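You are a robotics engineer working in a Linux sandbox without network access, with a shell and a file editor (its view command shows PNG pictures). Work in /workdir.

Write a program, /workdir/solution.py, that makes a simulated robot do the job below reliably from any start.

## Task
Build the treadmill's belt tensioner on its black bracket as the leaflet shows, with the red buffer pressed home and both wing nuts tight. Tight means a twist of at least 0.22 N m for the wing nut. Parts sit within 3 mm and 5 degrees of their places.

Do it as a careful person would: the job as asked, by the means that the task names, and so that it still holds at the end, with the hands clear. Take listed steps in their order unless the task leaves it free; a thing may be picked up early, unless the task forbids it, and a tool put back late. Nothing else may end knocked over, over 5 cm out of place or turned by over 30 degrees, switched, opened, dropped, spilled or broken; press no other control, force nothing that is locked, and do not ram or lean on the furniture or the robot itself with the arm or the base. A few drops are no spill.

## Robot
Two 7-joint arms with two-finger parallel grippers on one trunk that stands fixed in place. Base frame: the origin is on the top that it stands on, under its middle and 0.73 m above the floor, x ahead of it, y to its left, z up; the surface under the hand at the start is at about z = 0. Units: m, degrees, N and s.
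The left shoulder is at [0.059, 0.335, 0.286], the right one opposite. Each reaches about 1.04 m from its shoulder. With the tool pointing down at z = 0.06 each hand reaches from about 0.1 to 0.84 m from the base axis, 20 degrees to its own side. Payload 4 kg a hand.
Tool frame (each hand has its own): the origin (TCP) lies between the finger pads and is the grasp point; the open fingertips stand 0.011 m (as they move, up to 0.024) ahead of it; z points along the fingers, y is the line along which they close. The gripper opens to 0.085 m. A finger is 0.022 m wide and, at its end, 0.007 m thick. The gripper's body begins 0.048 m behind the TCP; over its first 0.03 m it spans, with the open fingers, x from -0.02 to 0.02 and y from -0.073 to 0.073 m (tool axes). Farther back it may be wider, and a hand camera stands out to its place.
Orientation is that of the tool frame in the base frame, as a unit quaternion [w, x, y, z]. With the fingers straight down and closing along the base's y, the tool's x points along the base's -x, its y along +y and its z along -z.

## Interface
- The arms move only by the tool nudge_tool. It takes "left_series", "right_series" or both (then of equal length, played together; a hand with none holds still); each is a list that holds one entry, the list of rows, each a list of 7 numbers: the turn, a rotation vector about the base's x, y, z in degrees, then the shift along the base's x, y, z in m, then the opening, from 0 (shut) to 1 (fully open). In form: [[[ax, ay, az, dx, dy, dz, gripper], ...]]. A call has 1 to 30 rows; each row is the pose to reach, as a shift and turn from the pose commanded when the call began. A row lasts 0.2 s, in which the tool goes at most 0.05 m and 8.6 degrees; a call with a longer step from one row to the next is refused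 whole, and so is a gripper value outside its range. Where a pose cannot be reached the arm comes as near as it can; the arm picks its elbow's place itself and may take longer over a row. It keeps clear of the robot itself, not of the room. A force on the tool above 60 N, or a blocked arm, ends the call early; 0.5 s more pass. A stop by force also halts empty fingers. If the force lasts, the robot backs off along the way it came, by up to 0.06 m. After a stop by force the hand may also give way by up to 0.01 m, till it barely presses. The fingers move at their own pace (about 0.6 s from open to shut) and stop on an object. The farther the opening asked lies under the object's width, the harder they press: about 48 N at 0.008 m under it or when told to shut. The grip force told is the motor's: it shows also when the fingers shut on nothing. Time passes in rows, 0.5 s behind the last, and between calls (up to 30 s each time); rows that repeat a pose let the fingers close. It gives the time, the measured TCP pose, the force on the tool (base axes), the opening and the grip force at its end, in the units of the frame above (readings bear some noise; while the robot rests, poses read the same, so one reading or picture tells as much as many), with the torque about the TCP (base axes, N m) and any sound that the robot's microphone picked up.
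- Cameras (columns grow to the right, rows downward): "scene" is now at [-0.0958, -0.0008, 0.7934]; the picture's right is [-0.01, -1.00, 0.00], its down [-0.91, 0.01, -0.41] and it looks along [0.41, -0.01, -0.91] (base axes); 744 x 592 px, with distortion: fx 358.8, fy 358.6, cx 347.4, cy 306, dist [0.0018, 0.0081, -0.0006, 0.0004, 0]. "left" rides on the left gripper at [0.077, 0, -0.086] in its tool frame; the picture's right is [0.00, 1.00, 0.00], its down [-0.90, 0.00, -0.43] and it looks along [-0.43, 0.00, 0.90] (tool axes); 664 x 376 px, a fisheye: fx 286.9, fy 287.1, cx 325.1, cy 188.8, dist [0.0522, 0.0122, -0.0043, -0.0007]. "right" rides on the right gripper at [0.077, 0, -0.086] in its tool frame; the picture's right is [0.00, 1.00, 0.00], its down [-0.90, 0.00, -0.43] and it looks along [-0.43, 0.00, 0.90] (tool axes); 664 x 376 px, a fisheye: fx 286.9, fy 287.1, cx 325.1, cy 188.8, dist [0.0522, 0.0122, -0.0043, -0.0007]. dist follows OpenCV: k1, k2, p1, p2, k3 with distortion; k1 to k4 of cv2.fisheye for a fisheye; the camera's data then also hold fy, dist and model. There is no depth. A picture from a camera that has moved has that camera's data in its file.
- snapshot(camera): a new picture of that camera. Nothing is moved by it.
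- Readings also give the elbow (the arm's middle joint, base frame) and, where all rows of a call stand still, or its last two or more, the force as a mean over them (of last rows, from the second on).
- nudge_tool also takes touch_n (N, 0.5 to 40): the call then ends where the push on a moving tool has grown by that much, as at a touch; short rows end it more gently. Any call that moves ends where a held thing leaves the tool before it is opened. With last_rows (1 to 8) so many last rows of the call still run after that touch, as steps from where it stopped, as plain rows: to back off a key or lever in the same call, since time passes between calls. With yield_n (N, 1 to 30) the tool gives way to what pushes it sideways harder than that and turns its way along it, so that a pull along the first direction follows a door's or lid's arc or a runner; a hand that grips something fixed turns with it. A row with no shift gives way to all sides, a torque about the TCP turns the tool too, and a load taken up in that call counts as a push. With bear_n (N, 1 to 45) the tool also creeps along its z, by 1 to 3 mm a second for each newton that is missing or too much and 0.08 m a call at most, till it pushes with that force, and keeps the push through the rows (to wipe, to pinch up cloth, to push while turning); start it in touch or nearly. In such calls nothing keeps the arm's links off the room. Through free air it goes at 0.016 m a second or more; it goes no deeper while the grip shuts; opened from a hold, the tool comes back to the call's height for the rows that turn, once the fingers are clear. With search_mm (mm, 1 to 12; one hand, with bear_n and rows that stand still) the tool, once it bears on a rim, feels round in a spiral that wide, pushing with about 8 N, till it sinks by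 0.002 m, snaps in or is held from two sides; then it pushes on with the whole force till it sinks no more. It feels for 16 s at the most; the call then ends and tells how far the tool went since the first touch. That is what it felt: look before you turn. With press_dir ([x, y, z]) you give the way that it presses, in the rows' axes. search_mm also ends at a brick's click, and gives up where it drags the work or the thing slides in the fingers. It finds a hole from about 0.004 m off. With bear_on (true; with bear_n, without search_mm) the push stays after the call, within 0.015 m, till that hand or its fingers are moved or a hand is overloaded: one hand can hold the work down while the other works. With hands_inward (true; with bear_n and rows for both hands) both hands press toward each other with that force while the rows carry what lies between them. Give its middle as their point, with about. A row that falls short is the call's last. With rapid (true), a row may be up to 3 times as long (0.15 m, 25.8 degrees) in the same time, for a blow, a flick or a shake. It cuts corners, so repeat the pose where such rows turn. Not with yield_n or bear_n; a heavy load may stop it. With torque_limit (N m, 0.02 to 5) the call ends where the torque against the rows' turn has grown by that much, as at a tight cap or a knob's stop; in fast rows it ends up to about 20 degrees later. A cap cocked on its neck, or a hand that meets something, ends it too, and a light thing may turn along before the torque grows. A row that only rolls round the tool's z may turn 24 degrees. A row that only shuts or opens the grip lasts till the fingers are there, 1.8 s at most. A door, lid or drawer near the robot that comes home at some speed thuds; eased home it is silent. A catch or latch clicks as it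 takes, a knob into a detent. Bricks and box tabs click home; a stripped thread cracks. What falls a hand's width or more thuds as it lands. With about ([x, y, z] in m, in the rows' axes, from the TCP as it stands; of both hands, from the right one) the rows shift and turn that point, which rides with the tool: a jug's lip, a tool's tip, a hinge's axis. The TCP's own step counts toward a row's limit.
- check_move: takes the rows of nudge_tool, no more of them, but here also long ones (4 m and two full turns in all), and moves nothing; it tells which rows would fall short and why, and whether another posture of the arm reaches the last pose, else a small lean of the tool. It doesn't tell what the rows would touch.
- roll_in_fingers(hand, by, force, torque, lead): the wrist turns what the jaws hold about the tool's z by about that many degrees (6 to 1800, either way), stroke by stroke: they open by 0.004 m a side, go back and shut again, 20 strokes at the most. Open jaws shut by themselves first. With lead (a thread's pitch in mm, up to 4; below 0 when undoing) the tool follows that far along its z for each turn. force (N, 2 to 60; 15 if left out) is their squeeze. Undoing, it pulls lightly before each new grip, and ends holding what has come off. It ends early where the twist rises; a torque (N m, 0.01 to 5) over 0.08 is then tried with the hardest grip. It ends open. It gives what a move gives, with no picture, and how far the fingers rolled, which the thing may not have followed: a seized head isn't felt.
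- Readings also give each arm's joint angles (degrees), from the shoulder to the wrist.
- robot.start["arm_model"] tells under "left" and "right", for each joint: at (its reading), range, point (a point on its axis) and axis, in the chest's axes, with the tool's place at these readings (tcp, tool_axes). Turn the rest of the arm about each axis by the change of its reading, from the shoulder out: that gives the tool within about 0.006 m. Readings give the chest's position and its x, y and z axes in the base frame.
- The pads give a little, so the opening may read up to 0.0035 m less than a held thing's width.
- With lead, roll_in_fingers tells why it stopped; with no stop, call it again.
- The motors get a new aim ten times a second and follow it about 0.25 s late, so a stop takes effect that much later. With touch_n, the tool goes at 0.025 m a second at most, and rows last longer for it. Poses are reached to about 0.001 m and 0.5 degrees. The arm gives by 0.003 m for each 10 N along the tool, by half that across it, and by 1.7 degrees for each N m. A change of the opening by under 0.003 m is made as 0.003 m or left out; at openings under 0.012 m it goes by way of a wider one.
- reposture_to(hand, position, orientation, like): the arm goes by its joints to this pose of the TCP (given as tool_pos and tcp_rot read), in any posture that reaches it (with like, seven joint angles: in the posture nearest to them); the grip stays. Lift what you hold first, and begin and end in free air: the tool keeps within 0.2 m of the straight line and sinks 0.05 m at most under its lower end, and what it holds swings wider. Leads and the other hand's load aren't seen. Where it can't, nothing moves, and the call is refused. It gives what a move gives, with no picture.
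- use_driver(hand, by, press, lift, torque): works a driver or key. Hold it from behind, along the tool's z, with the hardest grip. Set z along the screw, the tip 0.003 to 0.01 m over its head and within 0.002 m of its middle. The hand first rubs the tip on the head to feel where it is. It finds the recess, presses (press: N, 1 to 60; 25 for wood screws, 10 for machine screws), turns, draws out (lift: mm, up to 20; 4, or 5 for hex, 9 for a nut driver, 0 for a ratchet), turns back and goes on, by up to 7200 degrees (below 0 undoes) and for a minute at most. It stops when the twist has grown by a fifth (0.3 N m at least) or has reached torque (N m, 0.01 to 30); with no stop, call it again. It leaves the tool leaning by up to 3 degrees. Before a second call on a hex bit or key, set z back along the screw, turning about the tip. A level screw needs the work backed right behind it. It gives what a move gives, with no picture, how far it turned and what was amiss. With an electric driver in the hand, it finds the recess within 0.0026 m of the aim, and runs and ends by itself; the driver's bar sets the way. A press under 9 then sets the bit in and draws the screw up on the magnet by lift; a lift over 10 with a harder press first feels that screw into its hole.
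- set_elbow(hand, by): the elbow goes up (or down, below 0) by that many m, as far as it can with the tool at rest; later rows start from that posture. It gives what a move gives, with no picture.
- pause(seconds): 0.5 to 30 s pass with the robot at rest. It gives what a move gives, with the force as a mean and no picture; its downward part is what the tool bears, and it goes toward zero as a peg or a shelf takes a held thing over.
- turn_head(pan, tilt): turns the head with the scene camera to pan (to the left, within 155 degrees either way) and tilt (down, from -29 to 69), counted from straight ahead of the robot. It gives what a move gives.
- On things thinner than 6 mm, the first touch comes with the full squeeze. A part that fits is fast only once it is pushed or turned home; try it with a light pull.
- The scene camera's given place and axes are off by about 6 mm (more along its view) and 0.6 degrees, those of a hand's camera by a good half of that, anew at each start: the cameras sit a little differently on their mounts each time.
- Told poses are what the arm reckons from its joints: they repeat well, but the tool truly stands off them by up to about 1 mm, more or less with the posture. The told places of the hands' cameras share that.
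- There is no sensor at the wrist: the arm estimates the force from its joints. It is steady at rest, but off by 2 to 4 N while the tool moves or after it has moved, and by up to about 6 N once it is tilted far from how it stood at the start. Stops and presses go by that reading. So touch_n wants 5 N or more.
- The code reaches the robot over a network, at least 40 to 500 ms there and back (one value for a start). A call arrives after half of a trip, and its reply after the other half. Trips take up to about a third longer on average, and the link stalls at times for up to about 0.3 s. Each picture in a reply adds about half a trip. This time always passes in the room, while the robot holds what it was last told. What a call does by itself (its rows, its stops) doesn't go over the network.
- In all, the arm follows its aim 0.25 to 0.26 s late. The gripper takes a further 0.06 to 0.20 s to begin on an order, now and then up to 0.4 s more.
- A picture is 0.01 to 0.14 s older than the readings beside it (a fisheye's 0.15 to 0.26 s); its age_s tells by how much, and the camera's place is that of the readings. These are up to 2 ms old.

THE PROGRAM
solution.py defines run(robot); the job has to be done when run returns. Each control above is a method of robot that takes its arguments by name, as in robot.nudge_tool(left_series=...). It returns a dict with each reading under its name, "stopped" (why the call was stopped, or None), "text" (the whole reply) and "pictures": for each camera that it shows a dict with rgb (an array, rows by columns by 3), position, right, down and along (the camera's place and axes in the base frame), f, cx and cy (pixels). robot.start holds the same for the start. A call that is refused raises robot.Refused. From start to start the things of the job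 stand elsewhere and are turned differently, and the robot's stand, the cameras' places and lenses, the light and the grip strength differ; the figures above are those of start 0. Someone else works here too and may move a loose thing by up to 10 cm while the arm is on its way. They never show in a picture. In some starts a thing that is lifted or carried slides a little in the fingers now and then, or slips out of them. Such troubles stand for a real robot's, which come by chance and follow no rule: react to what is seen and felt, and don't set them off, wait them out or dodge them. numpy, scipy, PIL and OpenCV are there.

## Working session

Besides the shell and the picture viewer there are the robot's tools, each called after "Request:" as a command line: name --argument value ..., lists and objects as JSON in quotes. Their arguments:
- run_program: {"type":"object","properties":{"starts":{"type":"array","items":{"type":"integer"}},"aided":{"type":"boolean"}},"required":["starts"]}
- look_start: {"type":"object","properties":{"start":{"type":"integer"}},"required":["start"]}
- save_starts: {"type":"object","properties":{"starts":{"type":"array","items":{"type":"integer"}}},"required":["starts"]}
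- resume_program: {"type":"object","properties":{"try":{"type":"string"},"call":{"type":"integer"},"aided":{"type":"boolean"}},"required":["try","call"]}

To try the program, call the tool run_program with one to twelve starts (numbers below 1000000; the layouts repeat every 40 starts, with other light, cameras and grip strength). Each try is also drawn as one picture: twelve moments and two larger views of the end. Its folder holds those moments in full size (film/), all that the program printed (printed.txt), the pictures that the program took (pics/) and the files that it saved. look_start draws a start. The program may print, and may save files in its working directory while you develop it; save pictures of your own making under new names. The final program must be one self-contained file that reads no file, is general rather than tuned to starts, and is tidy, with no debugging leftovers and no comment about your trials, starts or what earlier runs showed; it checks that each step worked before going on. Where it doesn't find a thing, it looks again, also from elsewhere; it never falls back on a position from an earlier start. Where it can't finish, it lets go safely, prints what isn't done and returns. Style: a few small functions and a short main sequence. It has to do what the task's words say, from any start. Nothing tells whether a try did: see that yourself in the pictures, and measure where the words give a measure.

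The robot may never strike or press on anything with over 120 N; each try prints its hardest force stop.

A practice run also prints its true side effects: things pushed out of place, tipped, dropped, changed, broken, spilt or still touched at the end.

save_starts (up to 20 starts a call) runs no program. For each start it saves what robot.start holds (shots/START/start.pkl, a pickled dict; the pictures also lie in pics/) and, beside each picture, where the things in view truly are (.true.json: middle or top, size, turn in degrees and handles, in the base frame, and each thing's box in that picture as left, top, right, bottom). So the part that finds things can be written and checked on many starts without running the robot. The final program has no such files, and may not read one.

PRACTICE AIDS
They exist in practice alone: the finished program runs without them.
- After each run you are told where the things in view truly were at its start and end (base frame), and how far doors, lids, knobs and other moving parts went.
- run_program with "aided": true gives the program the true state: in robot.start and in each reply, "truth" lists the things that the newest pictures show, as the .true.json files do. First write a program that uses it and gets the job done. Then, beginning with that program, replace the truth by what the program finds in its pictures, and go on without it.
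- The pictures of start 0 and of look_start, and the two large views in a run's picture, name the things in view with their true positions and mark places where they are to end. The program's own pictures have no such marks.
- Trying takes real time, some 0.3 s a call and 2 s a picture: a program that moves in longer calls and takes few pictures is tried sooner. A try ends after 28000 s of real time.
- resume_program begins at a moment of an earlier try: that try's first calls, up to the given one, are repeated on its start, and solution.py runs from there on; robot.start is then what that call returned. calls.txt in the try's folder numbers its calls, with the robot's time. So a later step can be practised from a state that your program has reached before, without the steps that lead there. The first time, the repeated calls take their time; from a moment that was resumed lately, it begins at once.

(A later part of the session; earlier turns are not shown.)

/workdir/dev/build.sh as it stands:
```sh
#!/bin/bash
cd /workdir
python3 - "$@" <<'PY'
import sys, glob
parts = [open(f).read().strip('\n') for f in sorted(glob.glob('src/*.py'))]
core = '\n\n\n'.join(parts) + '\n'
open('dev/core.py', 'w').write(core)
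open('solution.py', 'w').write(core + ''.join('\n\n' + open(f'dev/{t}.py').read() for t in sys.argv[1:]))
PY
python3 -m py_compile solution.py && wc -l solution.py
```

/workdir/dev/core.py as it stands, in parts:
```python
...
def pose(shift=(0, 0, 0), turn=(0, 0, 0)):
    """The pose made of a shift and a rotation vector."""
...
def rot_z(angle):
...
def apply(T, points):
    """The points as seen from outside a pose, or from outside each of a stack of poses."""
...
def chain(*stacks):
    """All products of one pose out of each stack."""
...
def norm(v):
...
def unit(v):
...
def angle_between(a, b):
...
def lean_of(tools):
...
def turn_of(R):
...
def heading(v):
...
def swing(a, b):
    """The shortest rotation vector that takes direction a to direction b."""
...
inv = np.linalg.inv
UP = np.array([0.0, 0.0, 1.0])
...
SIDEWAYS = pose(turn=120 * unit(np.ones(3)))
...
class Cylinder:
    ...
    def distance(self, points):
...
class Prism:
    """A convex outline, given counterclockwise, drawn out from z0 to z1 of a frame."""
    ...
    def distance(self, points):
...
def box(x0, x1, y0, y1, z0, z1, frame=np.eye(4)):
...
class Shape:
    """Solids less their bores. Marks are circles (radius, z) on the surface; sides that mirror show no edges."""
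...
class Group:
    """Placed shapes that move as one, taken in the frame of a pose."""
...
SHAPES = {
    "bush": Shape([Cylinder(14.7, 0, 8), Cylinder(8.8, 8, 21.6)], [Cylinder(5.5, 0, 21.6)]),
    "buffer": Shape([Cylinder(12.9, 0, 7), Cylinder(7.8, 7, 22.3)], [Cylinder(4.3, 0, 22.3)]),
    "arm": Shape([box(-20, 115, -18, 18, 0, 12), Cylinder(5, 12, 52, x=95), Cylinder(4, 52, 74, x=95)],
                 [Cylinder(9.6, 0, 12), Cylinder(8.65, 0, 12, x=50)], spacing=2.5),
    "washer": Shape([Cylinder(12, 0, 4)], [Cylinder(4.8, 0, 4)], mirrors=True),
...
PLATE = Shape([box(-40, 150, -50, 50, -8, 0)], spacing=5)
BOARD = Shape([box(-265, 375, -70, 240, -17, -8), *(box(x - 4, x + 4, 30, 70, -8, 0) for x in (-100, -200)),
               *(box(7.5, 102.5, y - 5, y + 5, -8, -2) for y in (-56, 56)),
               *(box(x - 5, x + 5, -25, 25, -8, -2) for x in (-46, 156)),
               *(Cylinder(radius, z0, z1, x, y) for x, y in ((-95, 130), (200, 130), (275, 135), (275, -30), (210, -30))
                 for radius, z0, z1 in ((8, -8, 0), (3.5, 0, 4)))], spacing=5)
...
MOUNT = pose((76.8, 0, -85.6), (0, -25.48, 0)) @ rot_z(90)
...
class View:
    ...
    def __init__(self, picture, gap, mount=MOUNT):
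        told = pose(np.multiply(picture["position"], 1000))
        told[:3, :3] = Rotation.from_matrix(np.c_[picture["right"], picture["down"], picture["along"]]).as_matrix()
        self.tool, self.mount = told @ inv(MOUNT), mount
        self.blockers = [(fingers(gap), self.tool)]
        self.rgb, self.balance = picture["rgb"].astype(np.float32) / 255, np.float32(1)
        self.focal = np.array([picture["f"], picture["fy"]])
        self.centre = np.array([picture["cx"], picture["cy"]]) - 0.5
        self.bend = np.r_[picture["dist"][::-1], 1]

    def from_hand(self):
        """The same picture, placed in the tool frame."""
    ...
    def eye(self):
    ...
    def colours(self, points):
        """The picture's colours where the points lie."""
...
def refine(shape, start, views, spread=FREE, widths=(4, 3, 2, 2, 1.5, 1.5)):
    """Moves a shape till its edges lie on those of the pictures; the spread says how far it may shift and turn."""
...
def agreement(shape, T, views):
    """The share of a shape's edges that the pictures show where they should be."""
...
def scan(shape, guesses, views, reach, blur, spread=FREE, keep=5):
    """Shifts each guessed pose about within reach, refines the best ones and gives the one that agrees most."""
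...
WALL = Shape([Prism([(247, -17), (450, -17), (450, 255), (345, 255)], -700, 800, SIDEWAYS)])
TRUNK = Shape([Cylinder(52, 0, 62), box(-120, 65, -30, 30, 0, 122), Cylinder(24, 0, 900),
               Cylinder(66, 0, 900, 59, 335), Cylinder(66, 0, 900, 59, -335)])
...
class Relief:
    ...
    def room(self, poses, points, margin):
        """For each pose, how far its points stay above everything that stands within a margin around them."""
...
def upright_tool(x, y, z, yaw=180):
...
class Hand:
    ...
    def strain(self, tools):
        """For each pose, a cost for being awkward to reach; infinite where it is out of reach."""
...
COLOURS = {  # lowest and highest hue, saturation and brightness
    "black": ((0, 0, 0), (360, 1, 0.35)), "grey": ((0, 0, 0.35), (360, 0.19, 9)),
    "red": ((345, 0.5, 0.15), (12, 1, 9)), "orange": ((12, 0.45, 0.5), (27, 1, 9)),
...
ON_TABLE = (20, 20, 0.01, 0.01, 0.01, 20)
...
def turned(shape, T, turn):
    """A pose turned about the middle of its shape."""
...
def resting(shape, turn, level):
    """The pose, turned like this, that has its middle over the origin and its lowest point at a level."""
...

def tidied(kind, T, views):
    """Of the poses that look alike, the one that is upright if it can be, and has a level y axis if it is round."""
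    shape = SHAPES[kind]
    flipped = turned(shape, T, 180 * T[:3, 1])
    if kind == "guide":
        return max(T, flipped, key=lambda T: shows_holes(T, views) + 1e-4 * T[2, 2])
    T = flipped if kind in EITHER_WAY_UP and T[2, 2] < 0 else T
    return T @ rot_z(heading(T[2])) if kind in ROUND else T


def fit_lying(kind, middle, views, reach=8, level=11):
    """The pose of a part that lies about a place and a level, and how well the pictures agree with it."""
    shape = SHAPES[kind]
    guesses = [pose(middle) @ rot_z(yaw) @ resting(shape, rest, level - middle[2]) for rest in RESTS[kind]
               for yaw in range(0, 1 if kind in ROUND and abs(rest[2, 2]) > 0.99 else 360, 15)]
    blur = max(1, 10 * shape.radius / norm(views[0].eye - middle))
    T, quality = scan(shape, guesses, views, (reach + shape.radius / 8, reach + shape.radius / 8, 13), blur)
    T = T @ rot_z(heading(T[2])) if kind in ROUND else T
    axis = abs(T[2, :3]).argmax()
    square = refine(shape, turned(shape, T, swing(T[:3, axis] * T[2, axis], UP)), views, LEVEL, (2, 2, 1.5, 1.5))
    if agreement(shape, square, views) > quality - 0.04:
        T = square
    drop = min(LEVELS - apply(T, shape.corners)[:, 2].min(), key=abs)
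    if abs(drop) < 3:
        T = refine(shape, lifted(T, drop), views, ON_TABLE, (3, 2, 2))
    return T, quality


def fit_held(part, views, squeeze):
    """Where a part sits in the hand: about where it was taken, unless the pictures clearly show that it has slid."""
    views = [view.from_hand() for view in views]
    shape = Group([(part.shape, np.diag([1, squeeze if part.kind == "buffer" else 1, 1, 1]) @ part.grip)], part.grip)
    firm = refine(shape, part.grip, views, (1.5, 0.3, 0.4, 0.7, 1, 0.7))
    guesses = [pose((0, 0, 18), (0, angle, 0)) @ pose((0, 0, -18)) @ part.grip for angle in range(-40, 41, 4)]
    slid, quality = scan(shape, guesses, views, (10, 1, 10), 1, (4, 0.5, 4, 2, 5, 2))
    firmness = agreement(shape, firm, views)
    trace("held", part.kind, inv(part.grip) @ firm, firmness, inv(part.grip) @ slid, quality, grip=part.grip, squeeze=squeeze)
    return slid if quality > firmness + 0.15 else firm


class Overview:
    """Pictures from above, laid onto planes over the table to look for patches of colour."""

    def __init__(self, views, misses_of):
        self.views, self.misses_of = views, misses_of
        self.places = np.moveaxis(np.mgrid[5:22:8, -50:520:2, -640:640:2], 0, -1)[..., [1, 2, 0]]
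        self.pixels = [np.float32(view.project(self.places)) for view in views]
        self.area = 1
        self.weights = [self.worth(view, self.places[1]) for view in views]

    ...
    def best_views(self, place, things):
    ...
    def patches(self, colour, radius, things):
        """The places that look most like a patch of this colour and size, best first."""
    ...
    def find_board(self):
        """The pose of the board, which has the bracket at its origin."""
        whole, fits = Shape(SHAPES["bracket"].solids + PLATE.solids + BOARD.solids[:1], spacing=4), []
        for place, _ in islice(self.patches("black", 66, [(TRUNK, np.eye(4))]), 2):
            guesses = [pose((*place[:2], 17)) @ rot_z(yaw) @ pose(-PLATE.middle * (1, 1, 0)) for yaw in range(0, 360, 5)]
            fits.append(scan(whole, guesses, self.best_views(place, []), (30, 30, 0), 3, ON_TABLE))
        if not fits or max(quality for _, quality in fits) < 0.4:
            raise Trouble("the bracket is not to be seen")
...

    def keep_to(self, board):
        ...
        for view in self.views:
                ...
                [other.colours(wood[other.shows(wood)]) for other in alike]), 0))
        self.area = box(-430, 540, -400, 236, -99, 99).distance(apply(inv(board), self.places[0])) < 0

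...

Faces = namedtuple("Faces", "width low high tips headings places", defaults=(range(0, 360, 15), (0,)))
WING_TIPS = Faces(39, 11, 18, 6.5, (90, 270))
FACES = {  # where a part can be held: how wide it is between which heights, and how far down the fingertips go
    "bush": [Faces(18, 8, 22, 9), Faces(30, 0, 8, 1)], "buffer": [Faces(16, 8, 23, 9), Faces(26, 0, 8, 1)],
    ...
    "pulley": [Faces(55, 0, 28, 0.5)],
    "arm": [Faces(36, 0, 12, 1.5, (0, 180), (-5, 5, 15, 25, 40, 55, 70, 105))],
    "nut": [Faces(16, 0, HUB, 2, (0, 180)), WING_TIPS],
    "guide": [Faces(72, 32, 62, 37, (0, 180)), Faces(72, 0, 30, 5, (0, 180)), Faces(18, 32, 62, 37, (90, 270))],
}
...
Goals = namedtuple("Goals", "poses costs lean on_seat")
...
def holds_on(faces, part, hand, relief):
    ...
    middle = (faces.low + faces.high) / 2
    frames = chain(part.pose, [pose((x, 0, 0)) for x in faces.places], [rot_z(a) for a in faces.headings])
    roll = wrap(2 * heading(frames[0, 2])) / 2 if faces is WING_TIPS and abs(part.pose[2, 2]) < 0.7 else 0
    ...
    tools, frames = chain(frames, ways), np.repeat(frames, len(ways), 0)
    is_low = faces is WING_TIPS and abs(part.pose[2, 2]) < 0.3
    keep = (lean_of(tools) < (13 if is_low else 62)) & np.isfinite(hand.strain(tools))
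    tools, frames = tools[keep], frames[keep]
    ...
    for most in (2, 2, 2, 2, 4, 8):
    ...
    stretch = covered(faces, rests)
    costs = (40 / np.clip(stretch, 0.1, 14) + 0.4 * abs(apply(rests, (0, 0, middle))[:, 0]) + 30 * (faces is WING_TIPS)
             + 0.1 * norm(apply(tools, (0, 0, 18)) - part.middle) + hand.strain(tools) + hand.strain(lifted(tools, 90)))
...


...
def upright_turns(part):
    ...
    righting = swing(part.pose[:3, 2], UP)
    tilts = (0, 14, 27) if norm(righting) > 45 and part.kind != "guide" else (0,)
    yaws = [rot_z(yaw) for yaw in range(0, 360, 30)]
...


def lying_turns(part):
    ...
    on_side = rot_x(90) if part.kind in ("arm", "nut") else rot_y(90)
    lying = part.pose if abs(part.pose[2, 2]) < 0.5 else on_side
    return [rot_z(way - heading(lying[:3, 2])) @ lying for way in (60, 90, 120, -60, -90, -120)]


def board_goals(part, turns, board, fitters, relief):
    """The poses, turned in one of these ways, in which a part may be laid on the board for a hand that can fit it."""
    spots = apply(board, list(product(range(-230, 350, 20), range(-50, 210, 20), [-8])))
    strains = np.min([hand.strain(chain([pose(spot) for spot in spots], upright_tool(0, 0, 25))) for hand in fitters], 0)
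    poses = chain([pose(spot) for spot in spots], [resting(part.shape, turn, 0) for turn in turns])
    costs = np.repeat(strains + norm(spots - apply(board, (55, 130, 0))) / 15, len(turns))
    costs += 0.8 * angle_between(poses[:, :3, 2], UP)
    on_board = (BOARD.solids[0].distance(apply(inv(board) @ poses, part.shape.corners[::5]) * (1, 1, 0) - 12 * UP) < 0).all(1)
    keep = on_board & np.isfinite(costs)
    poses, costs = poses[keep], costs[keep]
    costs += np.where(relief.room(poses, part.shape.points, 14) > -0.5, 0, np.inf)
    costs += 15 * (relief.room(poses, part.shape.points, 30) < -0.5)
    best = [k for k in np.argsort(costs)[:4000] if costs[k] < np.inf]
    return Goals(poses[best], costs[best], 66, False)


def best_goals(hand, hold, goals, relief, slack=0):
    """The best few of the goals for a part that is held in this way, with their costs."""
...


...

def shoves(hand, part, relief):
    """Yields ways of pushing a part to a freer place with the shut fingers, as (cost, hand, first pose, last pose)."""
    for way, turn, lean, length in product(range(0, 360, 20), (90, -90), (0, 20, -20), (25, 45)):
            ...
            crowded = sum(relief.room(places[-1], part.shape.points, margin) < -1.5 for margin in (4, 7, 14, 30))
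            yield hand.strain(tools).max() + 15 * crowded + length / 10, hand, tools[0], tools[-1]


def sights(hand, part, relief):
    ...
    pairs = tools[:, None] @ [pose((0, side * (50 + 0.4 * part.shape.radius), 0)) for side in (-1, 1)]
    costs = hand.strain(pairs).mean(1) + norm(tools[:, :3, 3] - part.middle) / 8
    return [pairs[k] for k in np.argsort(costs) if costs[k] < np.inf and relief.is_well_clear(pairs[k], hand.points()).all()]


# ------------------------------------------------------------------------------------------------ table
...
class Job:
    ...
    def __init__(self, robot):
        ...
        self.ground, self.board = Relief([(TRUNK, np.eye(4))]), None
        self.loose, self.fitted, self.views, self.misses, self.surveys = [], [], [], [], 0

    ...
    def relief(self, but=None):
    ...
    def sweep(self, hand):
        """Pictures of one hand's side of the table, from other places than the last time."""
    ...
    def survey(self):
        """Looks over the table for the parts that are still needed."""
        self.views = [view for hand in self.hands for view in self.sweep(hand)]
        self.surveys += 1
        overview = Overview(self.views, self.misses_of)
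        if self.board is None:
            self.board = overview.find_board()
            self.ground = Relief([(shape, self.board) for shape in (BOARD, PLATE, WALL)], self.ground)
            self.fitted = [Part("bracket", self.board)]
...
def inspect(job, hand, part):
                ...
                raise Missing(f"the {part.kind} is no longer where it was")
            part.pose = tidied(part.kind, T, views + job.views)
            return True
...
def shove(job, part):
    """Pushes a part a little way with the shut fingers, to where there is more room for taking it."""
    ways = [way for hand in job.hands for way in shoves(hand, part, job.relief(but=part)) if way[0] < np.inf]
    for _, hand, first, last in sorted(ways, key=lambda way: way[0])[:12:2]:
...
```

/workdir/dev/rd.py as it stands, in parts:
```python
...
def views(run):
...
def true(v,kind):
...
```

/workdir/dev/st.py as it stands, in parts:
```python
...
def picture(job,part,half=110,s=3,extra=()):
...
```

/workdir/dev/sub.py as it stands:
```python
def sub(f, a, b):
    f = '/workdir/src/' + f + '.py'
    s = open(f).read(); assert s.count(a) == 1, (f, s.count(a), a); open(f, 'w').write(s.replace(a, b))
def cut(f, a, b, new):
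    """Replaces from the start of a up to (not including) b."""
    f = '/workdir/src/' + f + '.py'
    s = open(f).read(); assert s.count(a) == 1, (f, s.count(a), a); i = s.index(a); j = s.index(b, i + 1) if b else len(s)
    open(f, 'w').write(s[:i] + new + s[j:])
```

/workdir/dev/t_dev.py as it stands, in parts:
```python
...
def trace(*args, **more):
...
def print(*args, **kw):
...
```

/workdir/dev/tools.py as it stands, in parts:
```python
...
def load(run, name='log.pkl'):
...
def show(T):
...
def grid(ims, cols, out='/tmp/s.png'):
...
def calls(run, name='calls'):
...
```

View /tmp/s.png

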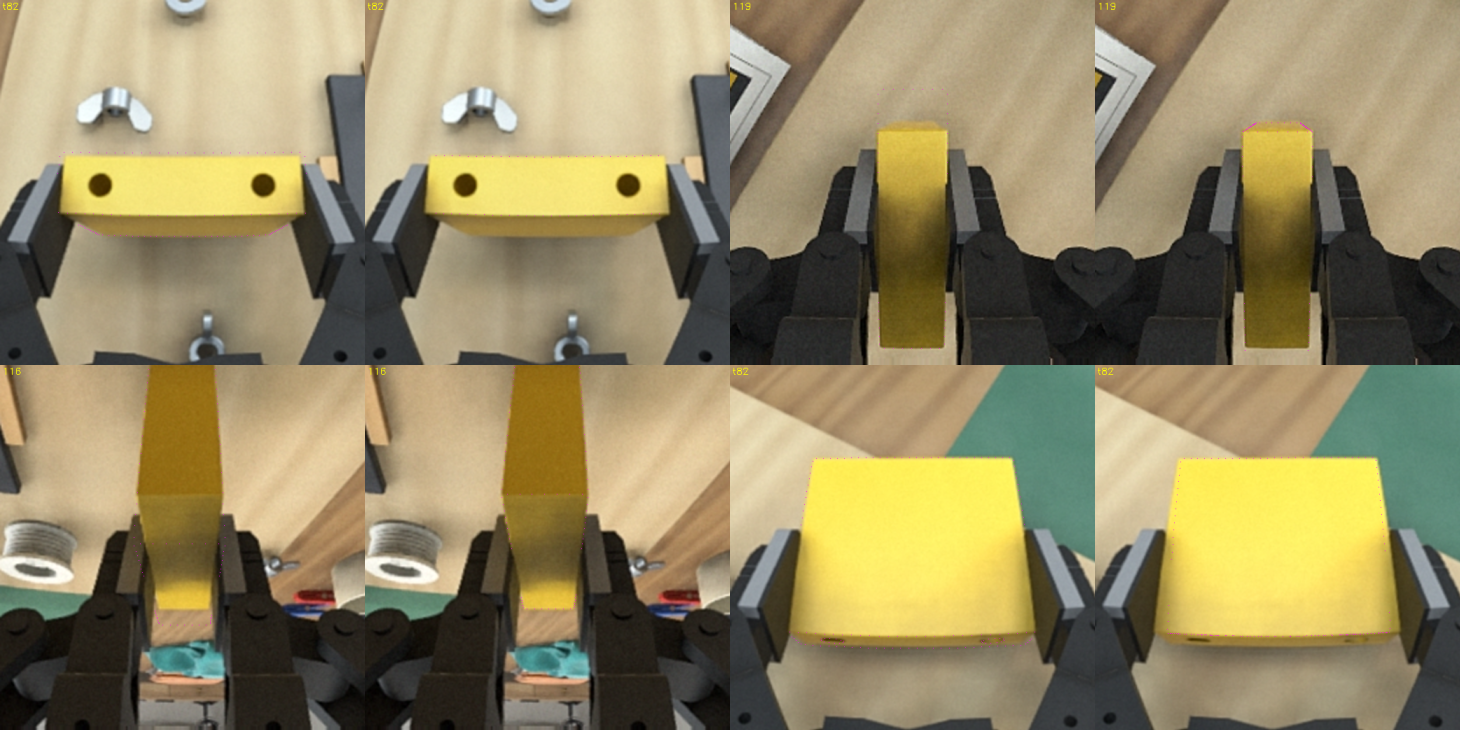

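```bash
cd /workdir && export OMP_NUM_THREADS=1 && cat > dev/e28.py <<'EOF'
from rd import *
import glob
out=[]
for f in sorted(glob.glob('/workdir/runs/0*/trace.pkl')):
    run=f.split('/')[-2]
    if int(run[:3])<18: continue
    Tr=calls(run,'trace')
    if not any(a[0]=='held' and 'grip' in m for n,a,m in Tr): continue
    V=views(run)
    for i,(n,a,m) in enumerate(Tr):
        if a[0]=='held' and 'grip' in m:
            vs=[v for v in V if n-6<v.n<=n and v.force>2.5 and v.hand==next(u.hand for u in V if u.n==n)]
            v=vs[-1]; ts=true(v,a[1]); c=apply(v.tool@m['grip'],SHAPES[a[1]].middle)
            if not ts: continue
            t=min(ts,key=lambda t:norm(t[0]-c))
            if norm(t[0]-c)>25: continue
            for v in vs: v.__dict__.pop('edge_maps',None)
            out.append((run,n,a[1],m['grip'],m['squeeze'],[(v.rgb*255+.5).astype(np.uint8) for v in vs],vs,t))
            for k,v in enumerate(vs): vs[k]=copy.copy(v); vs[k].rgb=None; vs[k].truth=None
pickle.dump(out,open('/tmp/held.pkl','wb')); print(len(out))
EOF
dev/py e28.py; cat > dev/e29.py <<'EOF'
from rd import *
D=pickle.load(open('/tmp/held.pkl','rb')); R=[]
for run,n,kind,grip,squeeze,rgbs,vs,t in D:
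    for v,r in zip(vs,rgbs): v.rgb=r.astype(np.float32)/255
    S=SHAPES[kind]; views=[v.from_hand() for v in vs]
    shape=Group([(S,np.diag([1,squeeze if kind=='buffer' else 1,1,1])@grip)],grip)
    firm=refine(shape,grip,views,(1.5,.3,.4,.7,1,.7)); q0=agreement(shape,firm,views)
    T1,q1=scan(shape,[pose((0,0,5))@grip],views,(8,0,6),1,(2,.5,2,.7,1.5,.7))
    guesses=[pose((0,0,18),(0,a,0))@pose((0,0,-18))@grip for a in range(-40,41,4)]
    T2,q2=scan(shape,guesses,views,(10,1,10),1,(4,.5,4,2,5,2))
    tr=apply(inv(vs[-1].tool),t[0])
    e=[norm(apply(T,S.middle)-tr) for T in (firm,T1,T2)]
    R.append((run,n,kind,e,(q0,q1,q2)))
    if max(q1,q2)>q0+.07 or e[0]>2: print(run[1:3],run[9:],n,kind,'true',(tr-apply(grip,S.middle)).round(1),np.round(e,1),np.round([q0,q1,q2],2),round(turn_of(T2@inv(grip))[1]))
    for v in vs: v.rgb=None
print(len(R))
EOF
dev/py e29.py
```

```text
112
19 42 74 buffer true [-1.9 -2.4  1.1] [2.9 7.3 2.4] [0.65 0.46 0.68] -1
19 42 278 spacer true [-0.5  0.6 -0.4] [ 0.8 10.6  6. ] [0.72 0.73 0.8 ] 1
19 51 410 spacer true [1.2 1.1 0.5] [1.2 9.  5.3] [0.67 0.72 0.79] -1
19 51 440 bearing true [ 0.2  0.1 -0.5] [ 0.8 10.3  6. ] [0.64 0.7  0.74] 1
19 51 653 bearing true [ 0.3  0.1 -0.5] [ 0.7 10.1  6. ] [0.61 0.65 0.69] -1
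19 51 785 bearing true [ 0.3  0.5 -1.3] [ 1.6 11.3  7. ] [0.62 0.67 0.7 ] 0
19 54 47 bush true [-0.8  1.3  0.8] [2.  9.  3.3] [0.65 0.53 0.75] 2
19 54 206 washer true [-1.1  0.8  0.5] [1.2 7.3 3.8] [0.65 0.66 0.77] -1
19 63 82 buffer true [-0.6  1.2  0.4] [ 1.6 10.1  1.4] [0.5  0.36 0.65] 9
19 75 281 spacer true [ 1.2  0.2 -2.7] [ 3.3 13.5  7. ] [0.76 0.66 0.79] 0
19 75 475 bearing true [ 0.4  0.5 -1. ] [ 1.4 12.2  6.1] [0.71 0.72 0.78] 5
20 100 47 guide true [-1.  -0.6  1. ] [1.4 4.9 0.9] [0.81 0.61 0.91] 0
20 103 93 nut true [-1.9 -0.4  2.7] [3.7 8.9 0.8] [0.59 0.6  0.79] 9
20 111 94 guide true [-3.  -0.6 21.7] [21.3 14.6 15.9] [0.28 0.32 0.38] 27
20 111 270 nut true [2.5 0.3 2.3] [3.4 6.8 0.9] [0.26 0.58 0.7 ] -4
20 116 48 guide true [ 2.8 -0.6  4.7] [6.5 3.2 2.8] [0.45 0.75 0.88] -5
20 116 95 nut true [ 0.4 -1.4  0.4] [1.3 9.8 2. ] [0.73 0.51 0.83] 3
20 119 115 guide true [-4.9  0.   1.2] [5.4 6.7 6.1] [0.58 0.27 0.84] 3
20 82 118 guide true [-3.5  1.2  3.3] [5.2 3.6 3. ] [0.55 0.93 0.94] 0
20 82 162 guide true [-2.1  0.6  1.9] [ 3.3  4.6 11.5] [0.59 0.91 0.91] 16
20 82 216 guide true [-2.3  0.6  1.7] [1.6 8.8 9.3] [0.63 0.39 0.78] 11
20 82 237 guide true [-0.2 -0.2  1.1] [0.8 4.4 2.9] [0.7  0.85 0.9 ] 0
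20 85 47 guide true [-0.1  0.4 -0. ] [0.5 4.8 3.1] [0.73 0.7  0.84] 1
20 87 86 guide true [-1.2 -0.4  1.8] [2.  4.7 2. ] [0.61 0.69 0.9 ] 0
20 90 49 guide true [ 1.4 -0.2 -2.2] [2.6 5.8 4. ] [0.82 0.82 0.9 ] 0
20 90 71 guide true [ 2.   0.7 -6.9] [ 6.9 13.6  4.5] [0.8  0.56 0.91] 1
20 94 50 guide true [3.7 0.1 4.4] [6.3 1.4 1.1] [0.35 0.88 0.88] -1
20 94 90 guide true [ 0.8 -0.6  0.7] [ 0.6 11.4  1.3] [0.75 0.   0.86] 2
20 94 114 guide true [-1.5 -0.5  6.1] [6.1 2.3 2.3] [0.28 0.93 0.93] 1
20 94 249 nut true [-0.2  0.  -0. ] [ 0.4 11.2  2.3] [0.69 0.56 0.76] 8
20 94 268 nut true [-1.4  0.2  1. ] [1.1 9.3 1.6] [0.69 0.49 0.76] 3
112
```

```bash
cd /workdir && mkdir -p bak && cp -r src bak/src_ctx7a && cat > /tmp/p.py <<'EOF'
from sub import *
cut('f_room','WALL = ','TRUNK =','''BEHIND = Shape([Prism([(250, -17), (450, -17), (450, 255), (345, 255)], -400, 105, SIDEWAYS),  # the leaflet
                box(105, 700, 300, 450, -17, 30)])
''')
sub('j_table','(BOARD, PLATE, WALL)','(BOARD, PLATE, BEHIND)')
sub('h_find','np.mgrid[5:22:8, -50:520:2, -640:640:2]','np.mgrid[5:22:8, -50:560:2, -640:640:2]')
sub('h_find','''        self.area = box(-430, 540, -400, 236, -99, 99).distance(apply(inv(board), self.places[0])) < 0''',
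'''        area = Shape([box(-430, 105, -400, 244, -99, 99), box(105, 540, -400, 296, -99, 99)])
        self.area = area.distance(apply(inv(board), self.places[0])) < 0''')
sub('h_find','''def tidied(kind, T, views):
    """Of the poses that look alike, the one that is upright if it can be, and has a level y axis if it is round."""''',
'''def tidied(kind, T, views, up=UP):
    """Of the poses that look alike, the one that is the right way up if it can be, with a level y axis if round."""''')
sub('h_find','1e-4 * T[2, 2])','1e-4 * T[:3, 2] @ up)')
sub('k_take','tidied(part.kind, T, views + job.views)','tidied(part.kind, T, views, part.pose[:3, 2])')
sub('h_find','''        T = square
''','''        T = square
    if kind == "nut" and abs(T[2, 2]) < 0.25:
        T = turned(shape, T, swing(T[:3, 2], T[:3, 2] * (1, 1, 0)))
''')
cut('h_find','''    guesses = [pose((0, 0, 18), (0, angle, 0))''','''class Overview''','''    fits = [(firm, agreement(shape, firm, views))]
    for angles, doubt in (([0], 0.19), (range(-40, 41, 4), 0.26)):
        guesses = [pose((0, 0, 18), (0, angle, 0)) @ pose((0, 0, -18)) @ part.grip for angle in angles]
        slid, quality = scan(shape, guesses, views, (10, 1, 10), 1, (4, 0.5, 4, 2, 5, 2))
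        fits.append((slid, quality - doubt))
    trace("held", part.kind, *(x for T, q in fits for x in (inv(part.grip) @ T, q)), grip=part.grip, squeeze=squeeze)
    return max(fits, key=lambda fit: fit[1])[0]


''')
# views no longer kept
sub('j_table','self.loose, self.fitted, self.views, self.misses, self.surveys = [], [], [], [], 0','self.loose, self.fitted, self.misses, self.surveys = [], [], [], 0')
sub('j_table','''        self.views = [view for hand in self.hands for view in self.sweep(hand)]
        self.surveys += 1
        overview = Overview(self.views, self.misses_of)
''','''        overview = Overview([view for hand in self.hands for view in self.sweep(hand)], self.misses_of)
        self.surveys += 1
''')
cut('i_plan','Faces = namedtuple','FACES = {','''Faces = namedtuple("Faces", "width low high tips headings places cost", defaults=(range(0, 360, 15), [np.eye(4)], 0))
WING_TIPS = Faces(39, 11, 18, 6.5, (90, 270), cost=30)
NUT_ENDS = Faces(19, -3, 3, -7, (0, 180), [pose((0, 0, 9.5), (90, 0, 0))], cost=60)
''')
sub('i_plan','(0, 180), (-5, 5, 15, 25, 40, 55, 70, 105))]','(0, 180), [pose((x, 0, 0)) for x in (-5, 5, 15, 25, 40, 55, 70, 105)])]')
sub('i_plan','(0, 180)), WING_TIPS],','(0, 180)), WING_TIPS, NUT_ENDS],')
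sub('i_plan','[pose((x, 0, 0)) for x in faces.places]','faces.places')
sub('i_plan','''    is_low = faces is WING_TIPS and abs(part.pose[2, 2]) < 0.3
    keep = (lean_of(tools) < (13 if is_low else 62))''','''    steepest = 6 if faces is WING_TIPS and part.pose[2, 2] < 0.7 else 22 if faces is NUT_ENDS else 62
    keep = (lean_of(tools) < steepest)''')
sub('i_plan','30 * (faces is WING_TIPS)','faces.cost')
sub('i_plan','tilts = (0, 14, 27) if','tilts = (0, 14, 27, 35) if')
sub('i_plan','abs(part.pose[2, 2]) < 0.5 else on_side','abs(part.pose[2, 2]) < 0.3 else on_side')
sub('i_plan','    costs += 0.8 * angle_between(poses[:, :3, 2], UP)\n','    costs += (angle_between(poses[:, :3, 2], UP) % 89 / 5.5) ** 2\n')
sub('i_plan','''    costs = hand.strain(pairs).mean(1) + norm(tools[:, :3, 3] - part.middle) / 8
''','''    costs = hand.strain(pairs).mean(1) + norm(tools[:, :3, 3] - part.middle) / 8
    if part.kind == "guide":  # one of its end faces has to show, to tell where its holes are
        costs += 300 * np.maximum(0.65 - abs(unit(apply(pairs, MOUNT[:3, 3]) - part.middle) @ part.pose[:3, 2]).max(1), 0)
''')
EOF
dev/py /tmp/p.py 2>&1 | tail -3; cat dev/py; sed -i 's/WALL/BEHIND/g' dev/*.py; dev/build.sh t_log t_dev; export OMP_NUM_THREADS=1; dev/py st.py 020_start90:90 020_start103:68 020_start108:40 020_start97:90 020_start116:130 020_start94:200 020_start85:120 020_start119:200
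```

```text
#!/bin/bash
cd /workdir/dev; PYTHONPATH=$PYTHONPATH:/workdir/dev exec python3 "$@"
1601 solution.py
020_start90:90 nut [346.41 -85.36  17.06] tilt 90.5 az -126 yaw -35.8
  holds {'right': (45, [(19, 4), (19, 6), (19, 14), (19, 16), (39, 0)]), 'left': (30, [(19, 4), (19, 6), (19, 14), (19, 16), (39, 0)])}
   72 0 [];   4000 4 [(130, 'l', 0, 63), (131, 'l', 0, 63), (133, 'l', 0, 63)];   72 0 [];   841 50 [(40, 'r', 0, 0), (41, 'r', 0, 0), (42, 'r', 0, 0)];
020_start103:68 nut [334.4  467.51  17.58] tilt 93.4 az 43 yaw 133.6
  holds {'right': (0, []), 'left': (40, [(19, 5), (19, 7), (19, 14), (19, 17)])}
   72 0 [];   4000 0 [];   72 0 [];   574 25 [(80, 'l', 5, 5), (83, 'l', 5, 5), (84, 'l', 5, 5)];
020_start108:40 guide [ 152.37 -261.48    9.  ] tilt 90.0 az 130 yaw -55.0
  holds {'right': (0, []), 'left': (0, [])}
   10 0 [];   1343 0 [];   310 0 [];
020_start97:90 nut [477.08  -9.56  17.13] tilt 90.9 az -78 yaw 11.4
  holds {'right': (1, [(19, 16)]), 'left': (16, [(19, 4), (19, 6), (19, 16)])}
   72 0 [];   4000 0 [];   72 0 [];   1022 15 [(86, 'l', 6, 6), (88, 'l', 6, 6), (89, 'l', 4, 4)];
020_start116:130 nut [ 429.88 -135.15   17.21] tilt 91.2 az 74 yaw 164.8
  holds {'right': (50, [(19, 5), (19, 6), (19, 15), (39, 1)]), 'left': (30, [(19, 5), (19, 6), (19, 15), (39, 1)])}
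   72 0 [];   4000 8 [(129, 'r', 1, 63), (130, 'r', 1, 63), (133, 'r', 1, 63)];   72 0 [];   831 49 [(44, 'r', 1, 1), (45, 'l', 1, 1), (45, 'r', 1, 1)];
020_start94:200 nut [ 446.82 -290.03   18.26] tilt 97.8 az 2 yaw 89.5
  holds {'right': (45, [(19, 9), (19, 10), (19, 16), (19, 18), (39, 2)]), 'left': (3, [(19, 16)])}
   72 0 [];   4000 0 [];   72 0 [];   768 28 [(48, 'r', 2, 2), (50, 'r', 2, 2), (50, 'r', 2, 2)];
020_start85:120 nut [374.05 -91.16   9.  ] tilt 0.0 az 105 yaw -102.7
  holds {'right': (140, [(16, 0), (16, 10), (16, 20), (16, 30), (16, 40), (16, 50)]), 'left': (161, [(16, 0), (16, 10), (16, 20), (16, 30), (16, 40), (16, 50)])}
   72 50 [(22, 'r', 0, 0), (23, 'l', 0, 0), (24, 'r', 0, 0)];   1918 50 [(10, 'r', 0, 0), (10, 'l', 0, 0), (11, 'r', 0, 0)];   72 50 [(22, 'r', 0, 0), (23, 'l', 0, 0), (24, 'r', 0, 0)];   850 0 [];
020_start119:200 nut [ 353.69 -114.28   17.18] tilt 91.1 az -130 yaw -40.2
  holds {'right': (42, [(19, 4), (19, 6), (19, 14), (19, 16), (39, 1)]), 'left': (24, [(19, 4), (19, 6), (19, 14), (19, 16), (39, 1)])}
   72 0 [];   4000 1 [(137, 'l', 1, 63)];   72 0 [];   915 49 [(44, 'r', 1, 1), (46, 'l', 1, 1), (48, 'r', 1, 1)];
```

```bash
cd /workdir && cat > /tmp/p.py <<'EOF'
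from sub import *
cut('i_plan','def board_goals','def best_goals','''def board_goals(part, turns, board, fitters, relief):
    """The poses, turned in one of these ways, in which a part may be laid on the board for a hand that can fit it."""
    spots = apply(board, list(product(range(-230, 350, 20), range(-50, 210, 20), [-8])))
    shifts = [pose(spot) for spot in spots]
    strains = np.min([hand.strain(chain(shifts, upright_tool(0, 0, 25))) for hand in fitters], 0)
    goals = []
    for turn in turns:
        poses = chain(shifts, resting(part.shape, turn, 0))
        corners = apply(inv(board) @ poses, part.shape.corners[::5]) * (1, 1, 0)
        is_free = (BOARD.solids[0].distance(corners - 12 * UP) < 0).all(1) & (relief.room(poses, part.shape.points, 14) > -0.5)
        costs = (strains + norm(spots - apply(board, FREE_MIDDLE)) / 15 + (angle_between(turn[:3, 2], UP) / 5.5) ** 2
                 + 15 * (relief.room(poses, part.shape.points, 30) < -0.5) + np.where(is_free, 0, np.inf))
        goals += [(poses[k], costs[k]) for k in np.argsort(costs)[:150] if costs[k] < np.inf]
    return Goals(np.array([T for T, _ in goals]), np.array([cost for _, cost in goals]), 66, False)


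''')
sub('c_parts','PLATE = ','FREE_MIDDLE = (55, 130, 0)\nPLATE = ')
EOF
dev/py /tmp/p.py 2>&1 | tail -3; dev/build.sh t_log t_dev; export OMP_NUM_THREADS=1; time dev/py st.py 020_start90:90 020_start108:40 020_start94:200 020_start119:200
```

```text
1602 solution.py
020_start90:90 nut [346.41 -85.36  17.06] tilt 90.5 az -126 yaw -35.8
  holds {'right': (45, [(19, 4), (19, 6), (19, 14), (19, 16), (39, 0)]), 'left': (30, [(19, 4), (19, 6), (19, 14), (19, 16), (39, 0)])}
   72 0 [];   7200 4 [(130, 'l', 0, 63), (131, 'l', 0, 63), (133, 'l', 0, 63)];   72 0 [];   841 50 [(311, 'r', 0, 0), (312, 'r', 0, 0), (312, 'r', 0, 0)];
020_start108:40 guide [ 152.37 -261.48    9.  ] tilt 90.0 az 130 yaw -55.0
  holds {'right': (0, []), 'left': (0, [])}
   10 0 [];   1343 0 [];   310 0 [];
020_start94:200 nut [ 446.82 -290.03   18.26] tilt 97.8 az 2 yaw 89.5
  holds {'right': (45, [(19, 9), (19, 10), (19, 16), (19, 18), (39, 2)]), 'left': (3, [(19, 16)])}
   72 0 [];   6925 4 [(150, 'r', 2, 65), (152, 'r', 2, 65), (156, 'r', 2, 65)];   72 0 [];   768 28 [(362, 'r', 2, 2), (363, 'r', 2, 2), (364, 'r', 2, 2)];
020_start119:200 nut [ 353.69 -114.28   17.18] tilt 91.1 az -130 yaw -40.2
  holds {'right': (42, [(19, 4), (19, 6), (19, 14), (19, 16), (39, 1)]), 'left': (24, [(19, 4), (19, 6), (19, 14), (19, 16), (39, 1)])}
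   72 0 [];   7200 1 [(136, 'l', 1, 55)];   72 0 [];   894 49 [(318, 'r', 1, 1), (321, 'l', 1, 1), (322, 'r', 1, 1)];
real	0m9.361s
user	0m8.993s
sys	0m0.331s
```

View /tmp/s.png

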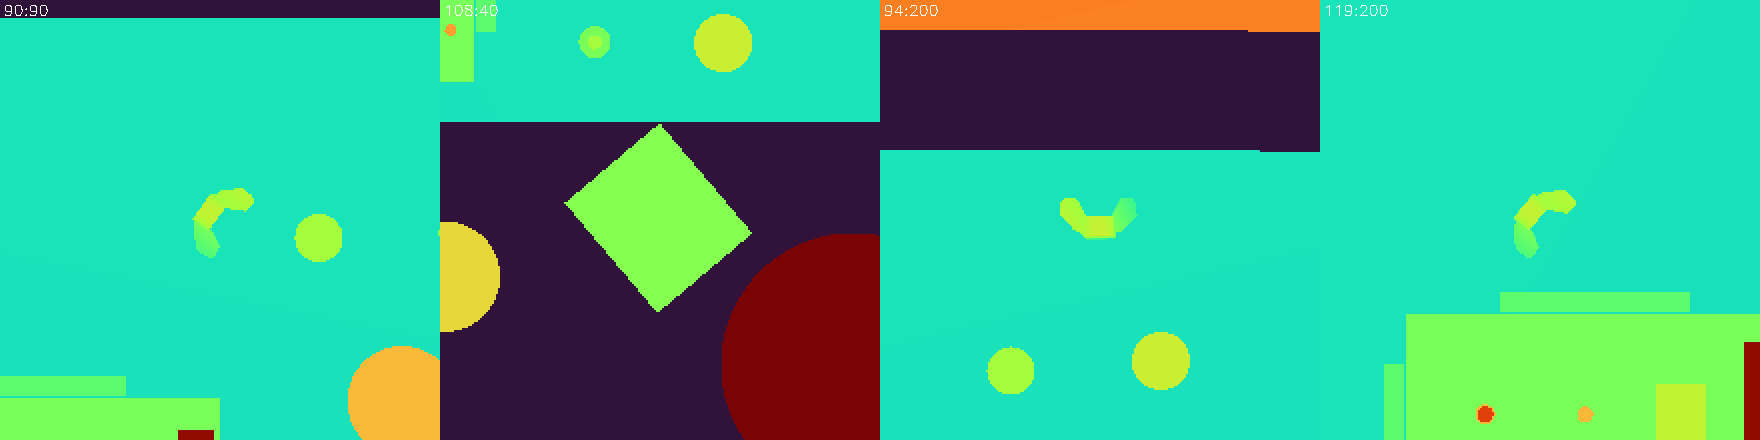

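```bash
cd /workdir && cat > /tmp/p.py <<'EOF'
from sub import *
sub('i_plan','Faces(18, 32, 62, 37, (90, 270))],','''Faces(18, 32, 62, 37, (90, 270)),
              Faces(62, -9, 9, -8, (0, 180), [pose((0, y, 31)) @ SIDEWAYS for y in (-18, 0, 18)], cost=40)],''')
sub('i_plan','''def shoves(hand, part, relief):
    """Yields ways of pushing a part to a freer place with the shut fingers, as (cost, hand, first pose, last pose)."""''','''def shoves(hand, part, board, relief):
    """Yields ways of pushing a part to a freer place with the shut fingers, as (cost, hand, first pose, last pose)."""''')
sub('i_plan','''            yield hand.strain(tools).max() + 15 * crowded + length / 10, hand, tools[0], tools[-1]''','''            remote = norm(places[-1, :3, 3] - apply(board, FREE_MIDDLE))
            yield hand.strain(tools).max() + 15 * crowded + 0.7 * remote + length / 3, hand, tools[0], tools[-1]''')
sub('k_take','shoves(hand, part, job.relief(but=part))','shoves(hand, part, job.board, job.relief(but=part))')
EOF
dev/py /tmp/p.py 2>&1 | tail -3; dev/build.sh t_log t_dev; export OMP_NUM_THREADS=1; dev/py st.py 020_start108:40
cat > dev/e30.py <<'EOF'
from rd import *
V=views(sys.argv[1])[:8]
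o=Overview(V,lambda p:0)
whole=Shape(SHAPES["bracket"].solids + PLATE.solids + BOARD.solids[:1], spacing=4); ims=[]
for place,s in islice(o.patches("black",66,[(TRUNK,np.eye(4))]),4):
    guesses = [pose((*place[:2], 17)) @ rot_z(yaw) @ pose(-PLATE.middle * (1, 1, 0)) for yaw in range(0, 360, 5)]
    T,q=scan(whole, guesses, o.best_views(place, []), (30, 30, 0), 3, ON_TABLE); print(place,s,show(T),q)
grid([cv2.resize((v.rgb[...,::-1]*255).astype(np.uint8),None,fx=.55,fy=.55,interpolation=cv2.INTER_AREA) for v in V],4)
EOF
dev/py e30.py 020_start82
```

```text
1604 solution.py
020_start108:40 guide [ 152.37 -261.48    9.  ] tilt 90.0 az 130 yaw -55.0
  holds {'right': (10, [(62, 30)]), 'left': (76, [(62, 0), (62, 10), (62, 20), (62, 30), (62, 40), (62, 50)])}
   10 0 [];   1343 0 [];   310 35 [(330, 'l', 0, 0), (330, 'l', 0, 0), (331, 'l', 0, 0)];
[558  96  21] 0.18296889989838683 [561.14 155.81  17.  ] tilt 0.0 az -95 yaw -90.5 0.5188823568574655
[250 102   5] 0.15671239360858882 [251.27 130.38  17.  ] tilt 0.0 az -143 yaw -89.8 0.2685659254524493
[ 558 -454   21] 0.12452528516877642 [ 581.87 -539.9    17.  ] tilt 0.0 az -65 yaw 90.0 0.31521004805887565
[ 158 -252   21] 0.1134787454040793 [ 132.64 -161.53   17.  ] tilt 0.0 az -115 yaw -95.4 0.18293933986492739
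```

View /tmp/s.png

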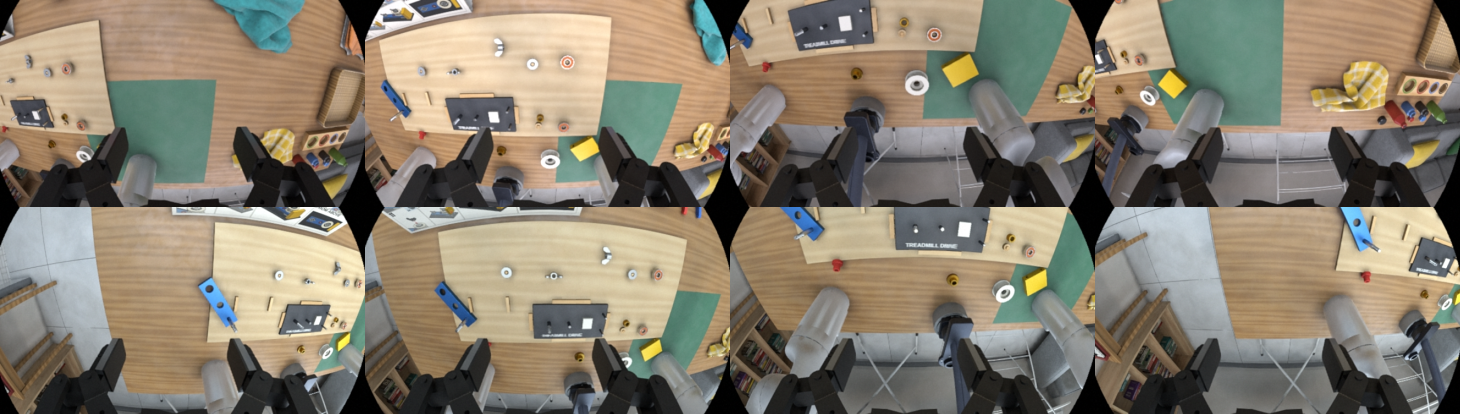

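```bash
cd /workdir && cat > /tmp/p.py <<'EOF'
from sub import *
sub('d_view','''        self.rgb, self.balance = picture["rgb"].astype(np.float32) / 255, np.float32(1)
''','''        self.rgb = picture["rgb"].astype(np.float32) / 255
        self.balance = np.float32(0.7 / np.percentile(self.rgb.max(2), 80))
''')
sub('h_find','"black": ((0, 0, 0), (360, 1, 0.35))','"black": ((0, 0, 0), (360, 0.6, 0.36))')
sub('h_find','        self.area = 1\n','        self.area = self.places[0, ..., 0] < 440\n')
sub('h_find','[(TRUNK, np.eye(4))]), 2):','[(TRUNK, np.eye(4))]), 3):')
EOF
dev/py /tmp/p.py 2>&1 | tail -3; dev/build.sh t_log t_dev; export OMP_NUM_THREADS=1
cat > dev/e30.py <<'EOF'
from rd import *
import glob
for run in sorted(f.split('/')[-2] for f in glob.glob('/workdir/runs/0*/trace.pkl'))[int(sys.argv[1])::2]:
    V=[v for v in views(run) if v.gap>84][:8]
    o=Overview(V,lambda p:0)
    whole=Shape(SHAPES["bracket"].solids + PLATE.solids + BOARD.solids[:1], spacing=4); out=[]
    for place,s in islice(o.patches("black",66,[(TRUNK,np.eye(4))]),3):
        guesses = [pose((*place[:2], 17)) @ rot_z(yaw) @ pose(-PLATE.middle * (1, 1, 0)) for yaw in range(0, 360, 5)]
        T,q=scan(whole, guesses, o.best_views(place, []), (30, 30, 0), 3, ON_TABLE); out.append(f'{s:.2f} off {norm((apply(T,PLATE.middle)-place)[:2]):.0f} q {q:.2f} y{heading(T[:3,0]):.0f}')
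    pl=apply(o.find_board(),[(x,y,0) for x in (20,70,120) for y in (30,40)])
    print(run[1:3],run[9:],out,'V',np.round([np.median(v.colours(pl).max(1))*v.balance for v in (V[1],V[5])],2))
EOF
(dev/py e30.py 0 > /tmp/a.txt &  dev/py e30.py 1 > /tmp/b.txt; wait); cat /tmp/a.txt /tmp/b.txt
```

```text
1605 solution.py
19 42 ['0.47 off 37 q 0.74 y-90', '0.32 off 29 q 0.38 y-90', '0.20 off 37 q 0.16 y91'] V [0.28 0.33]
19 51 ['0.42 off 40 q 0.73 y-90', '0.28 off 25 q 0.39 y-90'] V [0.29 0.32]
19 63 ['0.46 off 40 q 0.68 y-90', '0.36 off 40 q 0.49 y-90'] V [0.29 0.28]
20 100 ['0.41 off 39 q 0.74 y-90', '0.34 off 26 q 0.41 y-90'] V [0.3  0.37]
20 108 ['0.31 off 42 q 0.49 y-90', '0.25 off 45 q 0.66 y-90', '0.11 off 29 q 0.19 y-90'] V [0.3  0.35]
20 116 ['0.38 off 38 q 0.67 y-90', '0.28 off 31 q 0.44 y-90', '0.19 off 21 q 0.20 y100'] V [0.27 0.37]
20 82 ['0.27 off 42 q 0.56 y-90', '0.18 off 38 q 0.38 y-90', '0.11 off 47 q 0.18 y-95'] V [0.31 0.35]
20 87 ['0.41 off 38 q 0.71 y-90', '0.33 off 26 q 0.35 y-90'] V [0.28 0.35]
20 94 ['0.47 off 39 q 0.77 y-90', '0.31 off 37 q 0.42 y-90'] V [0.28 0.35]
19 50 ['0.37 off 40 q 0.75 y-90', '0.29 off 41 q 0.44 y-90'] V [0.29 0.35]
19 54 ['0.49 off 36 q 0.56 y-90', '0.35 off 28 q 0.27 y-90'] V [0.27 0.31]
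19 75 ['0.41 off 39 q 0.71 y-90', '0.25 off 31 q 0.42 y-90'] V [0.31 0.34]
20 103 ['0.29 off 40 q 0.50 y-90', '0.27 off 43 q 0.72 y-90', '0.10 off 30 q 0.27 y90'] V [0.31 0.3 ]
20 111 ['0.35 off 41 q 0.68 y-90', '0.26 off 34 q 0.43 y-90'] V [0.32 0.38]
20 119 ['0.49 off 38 q 0.78 y-90', '0.38 off 33 q 0.44 y-90'] V [0.28 0.33]
20 85 ['0.50 off 38 q 0.73 y-90', '0.31 off 26 q 0.38 y-90'] V [0.29 0.33]
20 90 ['0.42 off 38 q 0.75 y-90', '0.36 off 28 q 0.38 y-90'] V [0.27 0.32]
20 97 ['0.38 off 39 q 0.72 y-90', '0.29 off 34 q 0.41 y-90'] V [0.27 0.35]
```

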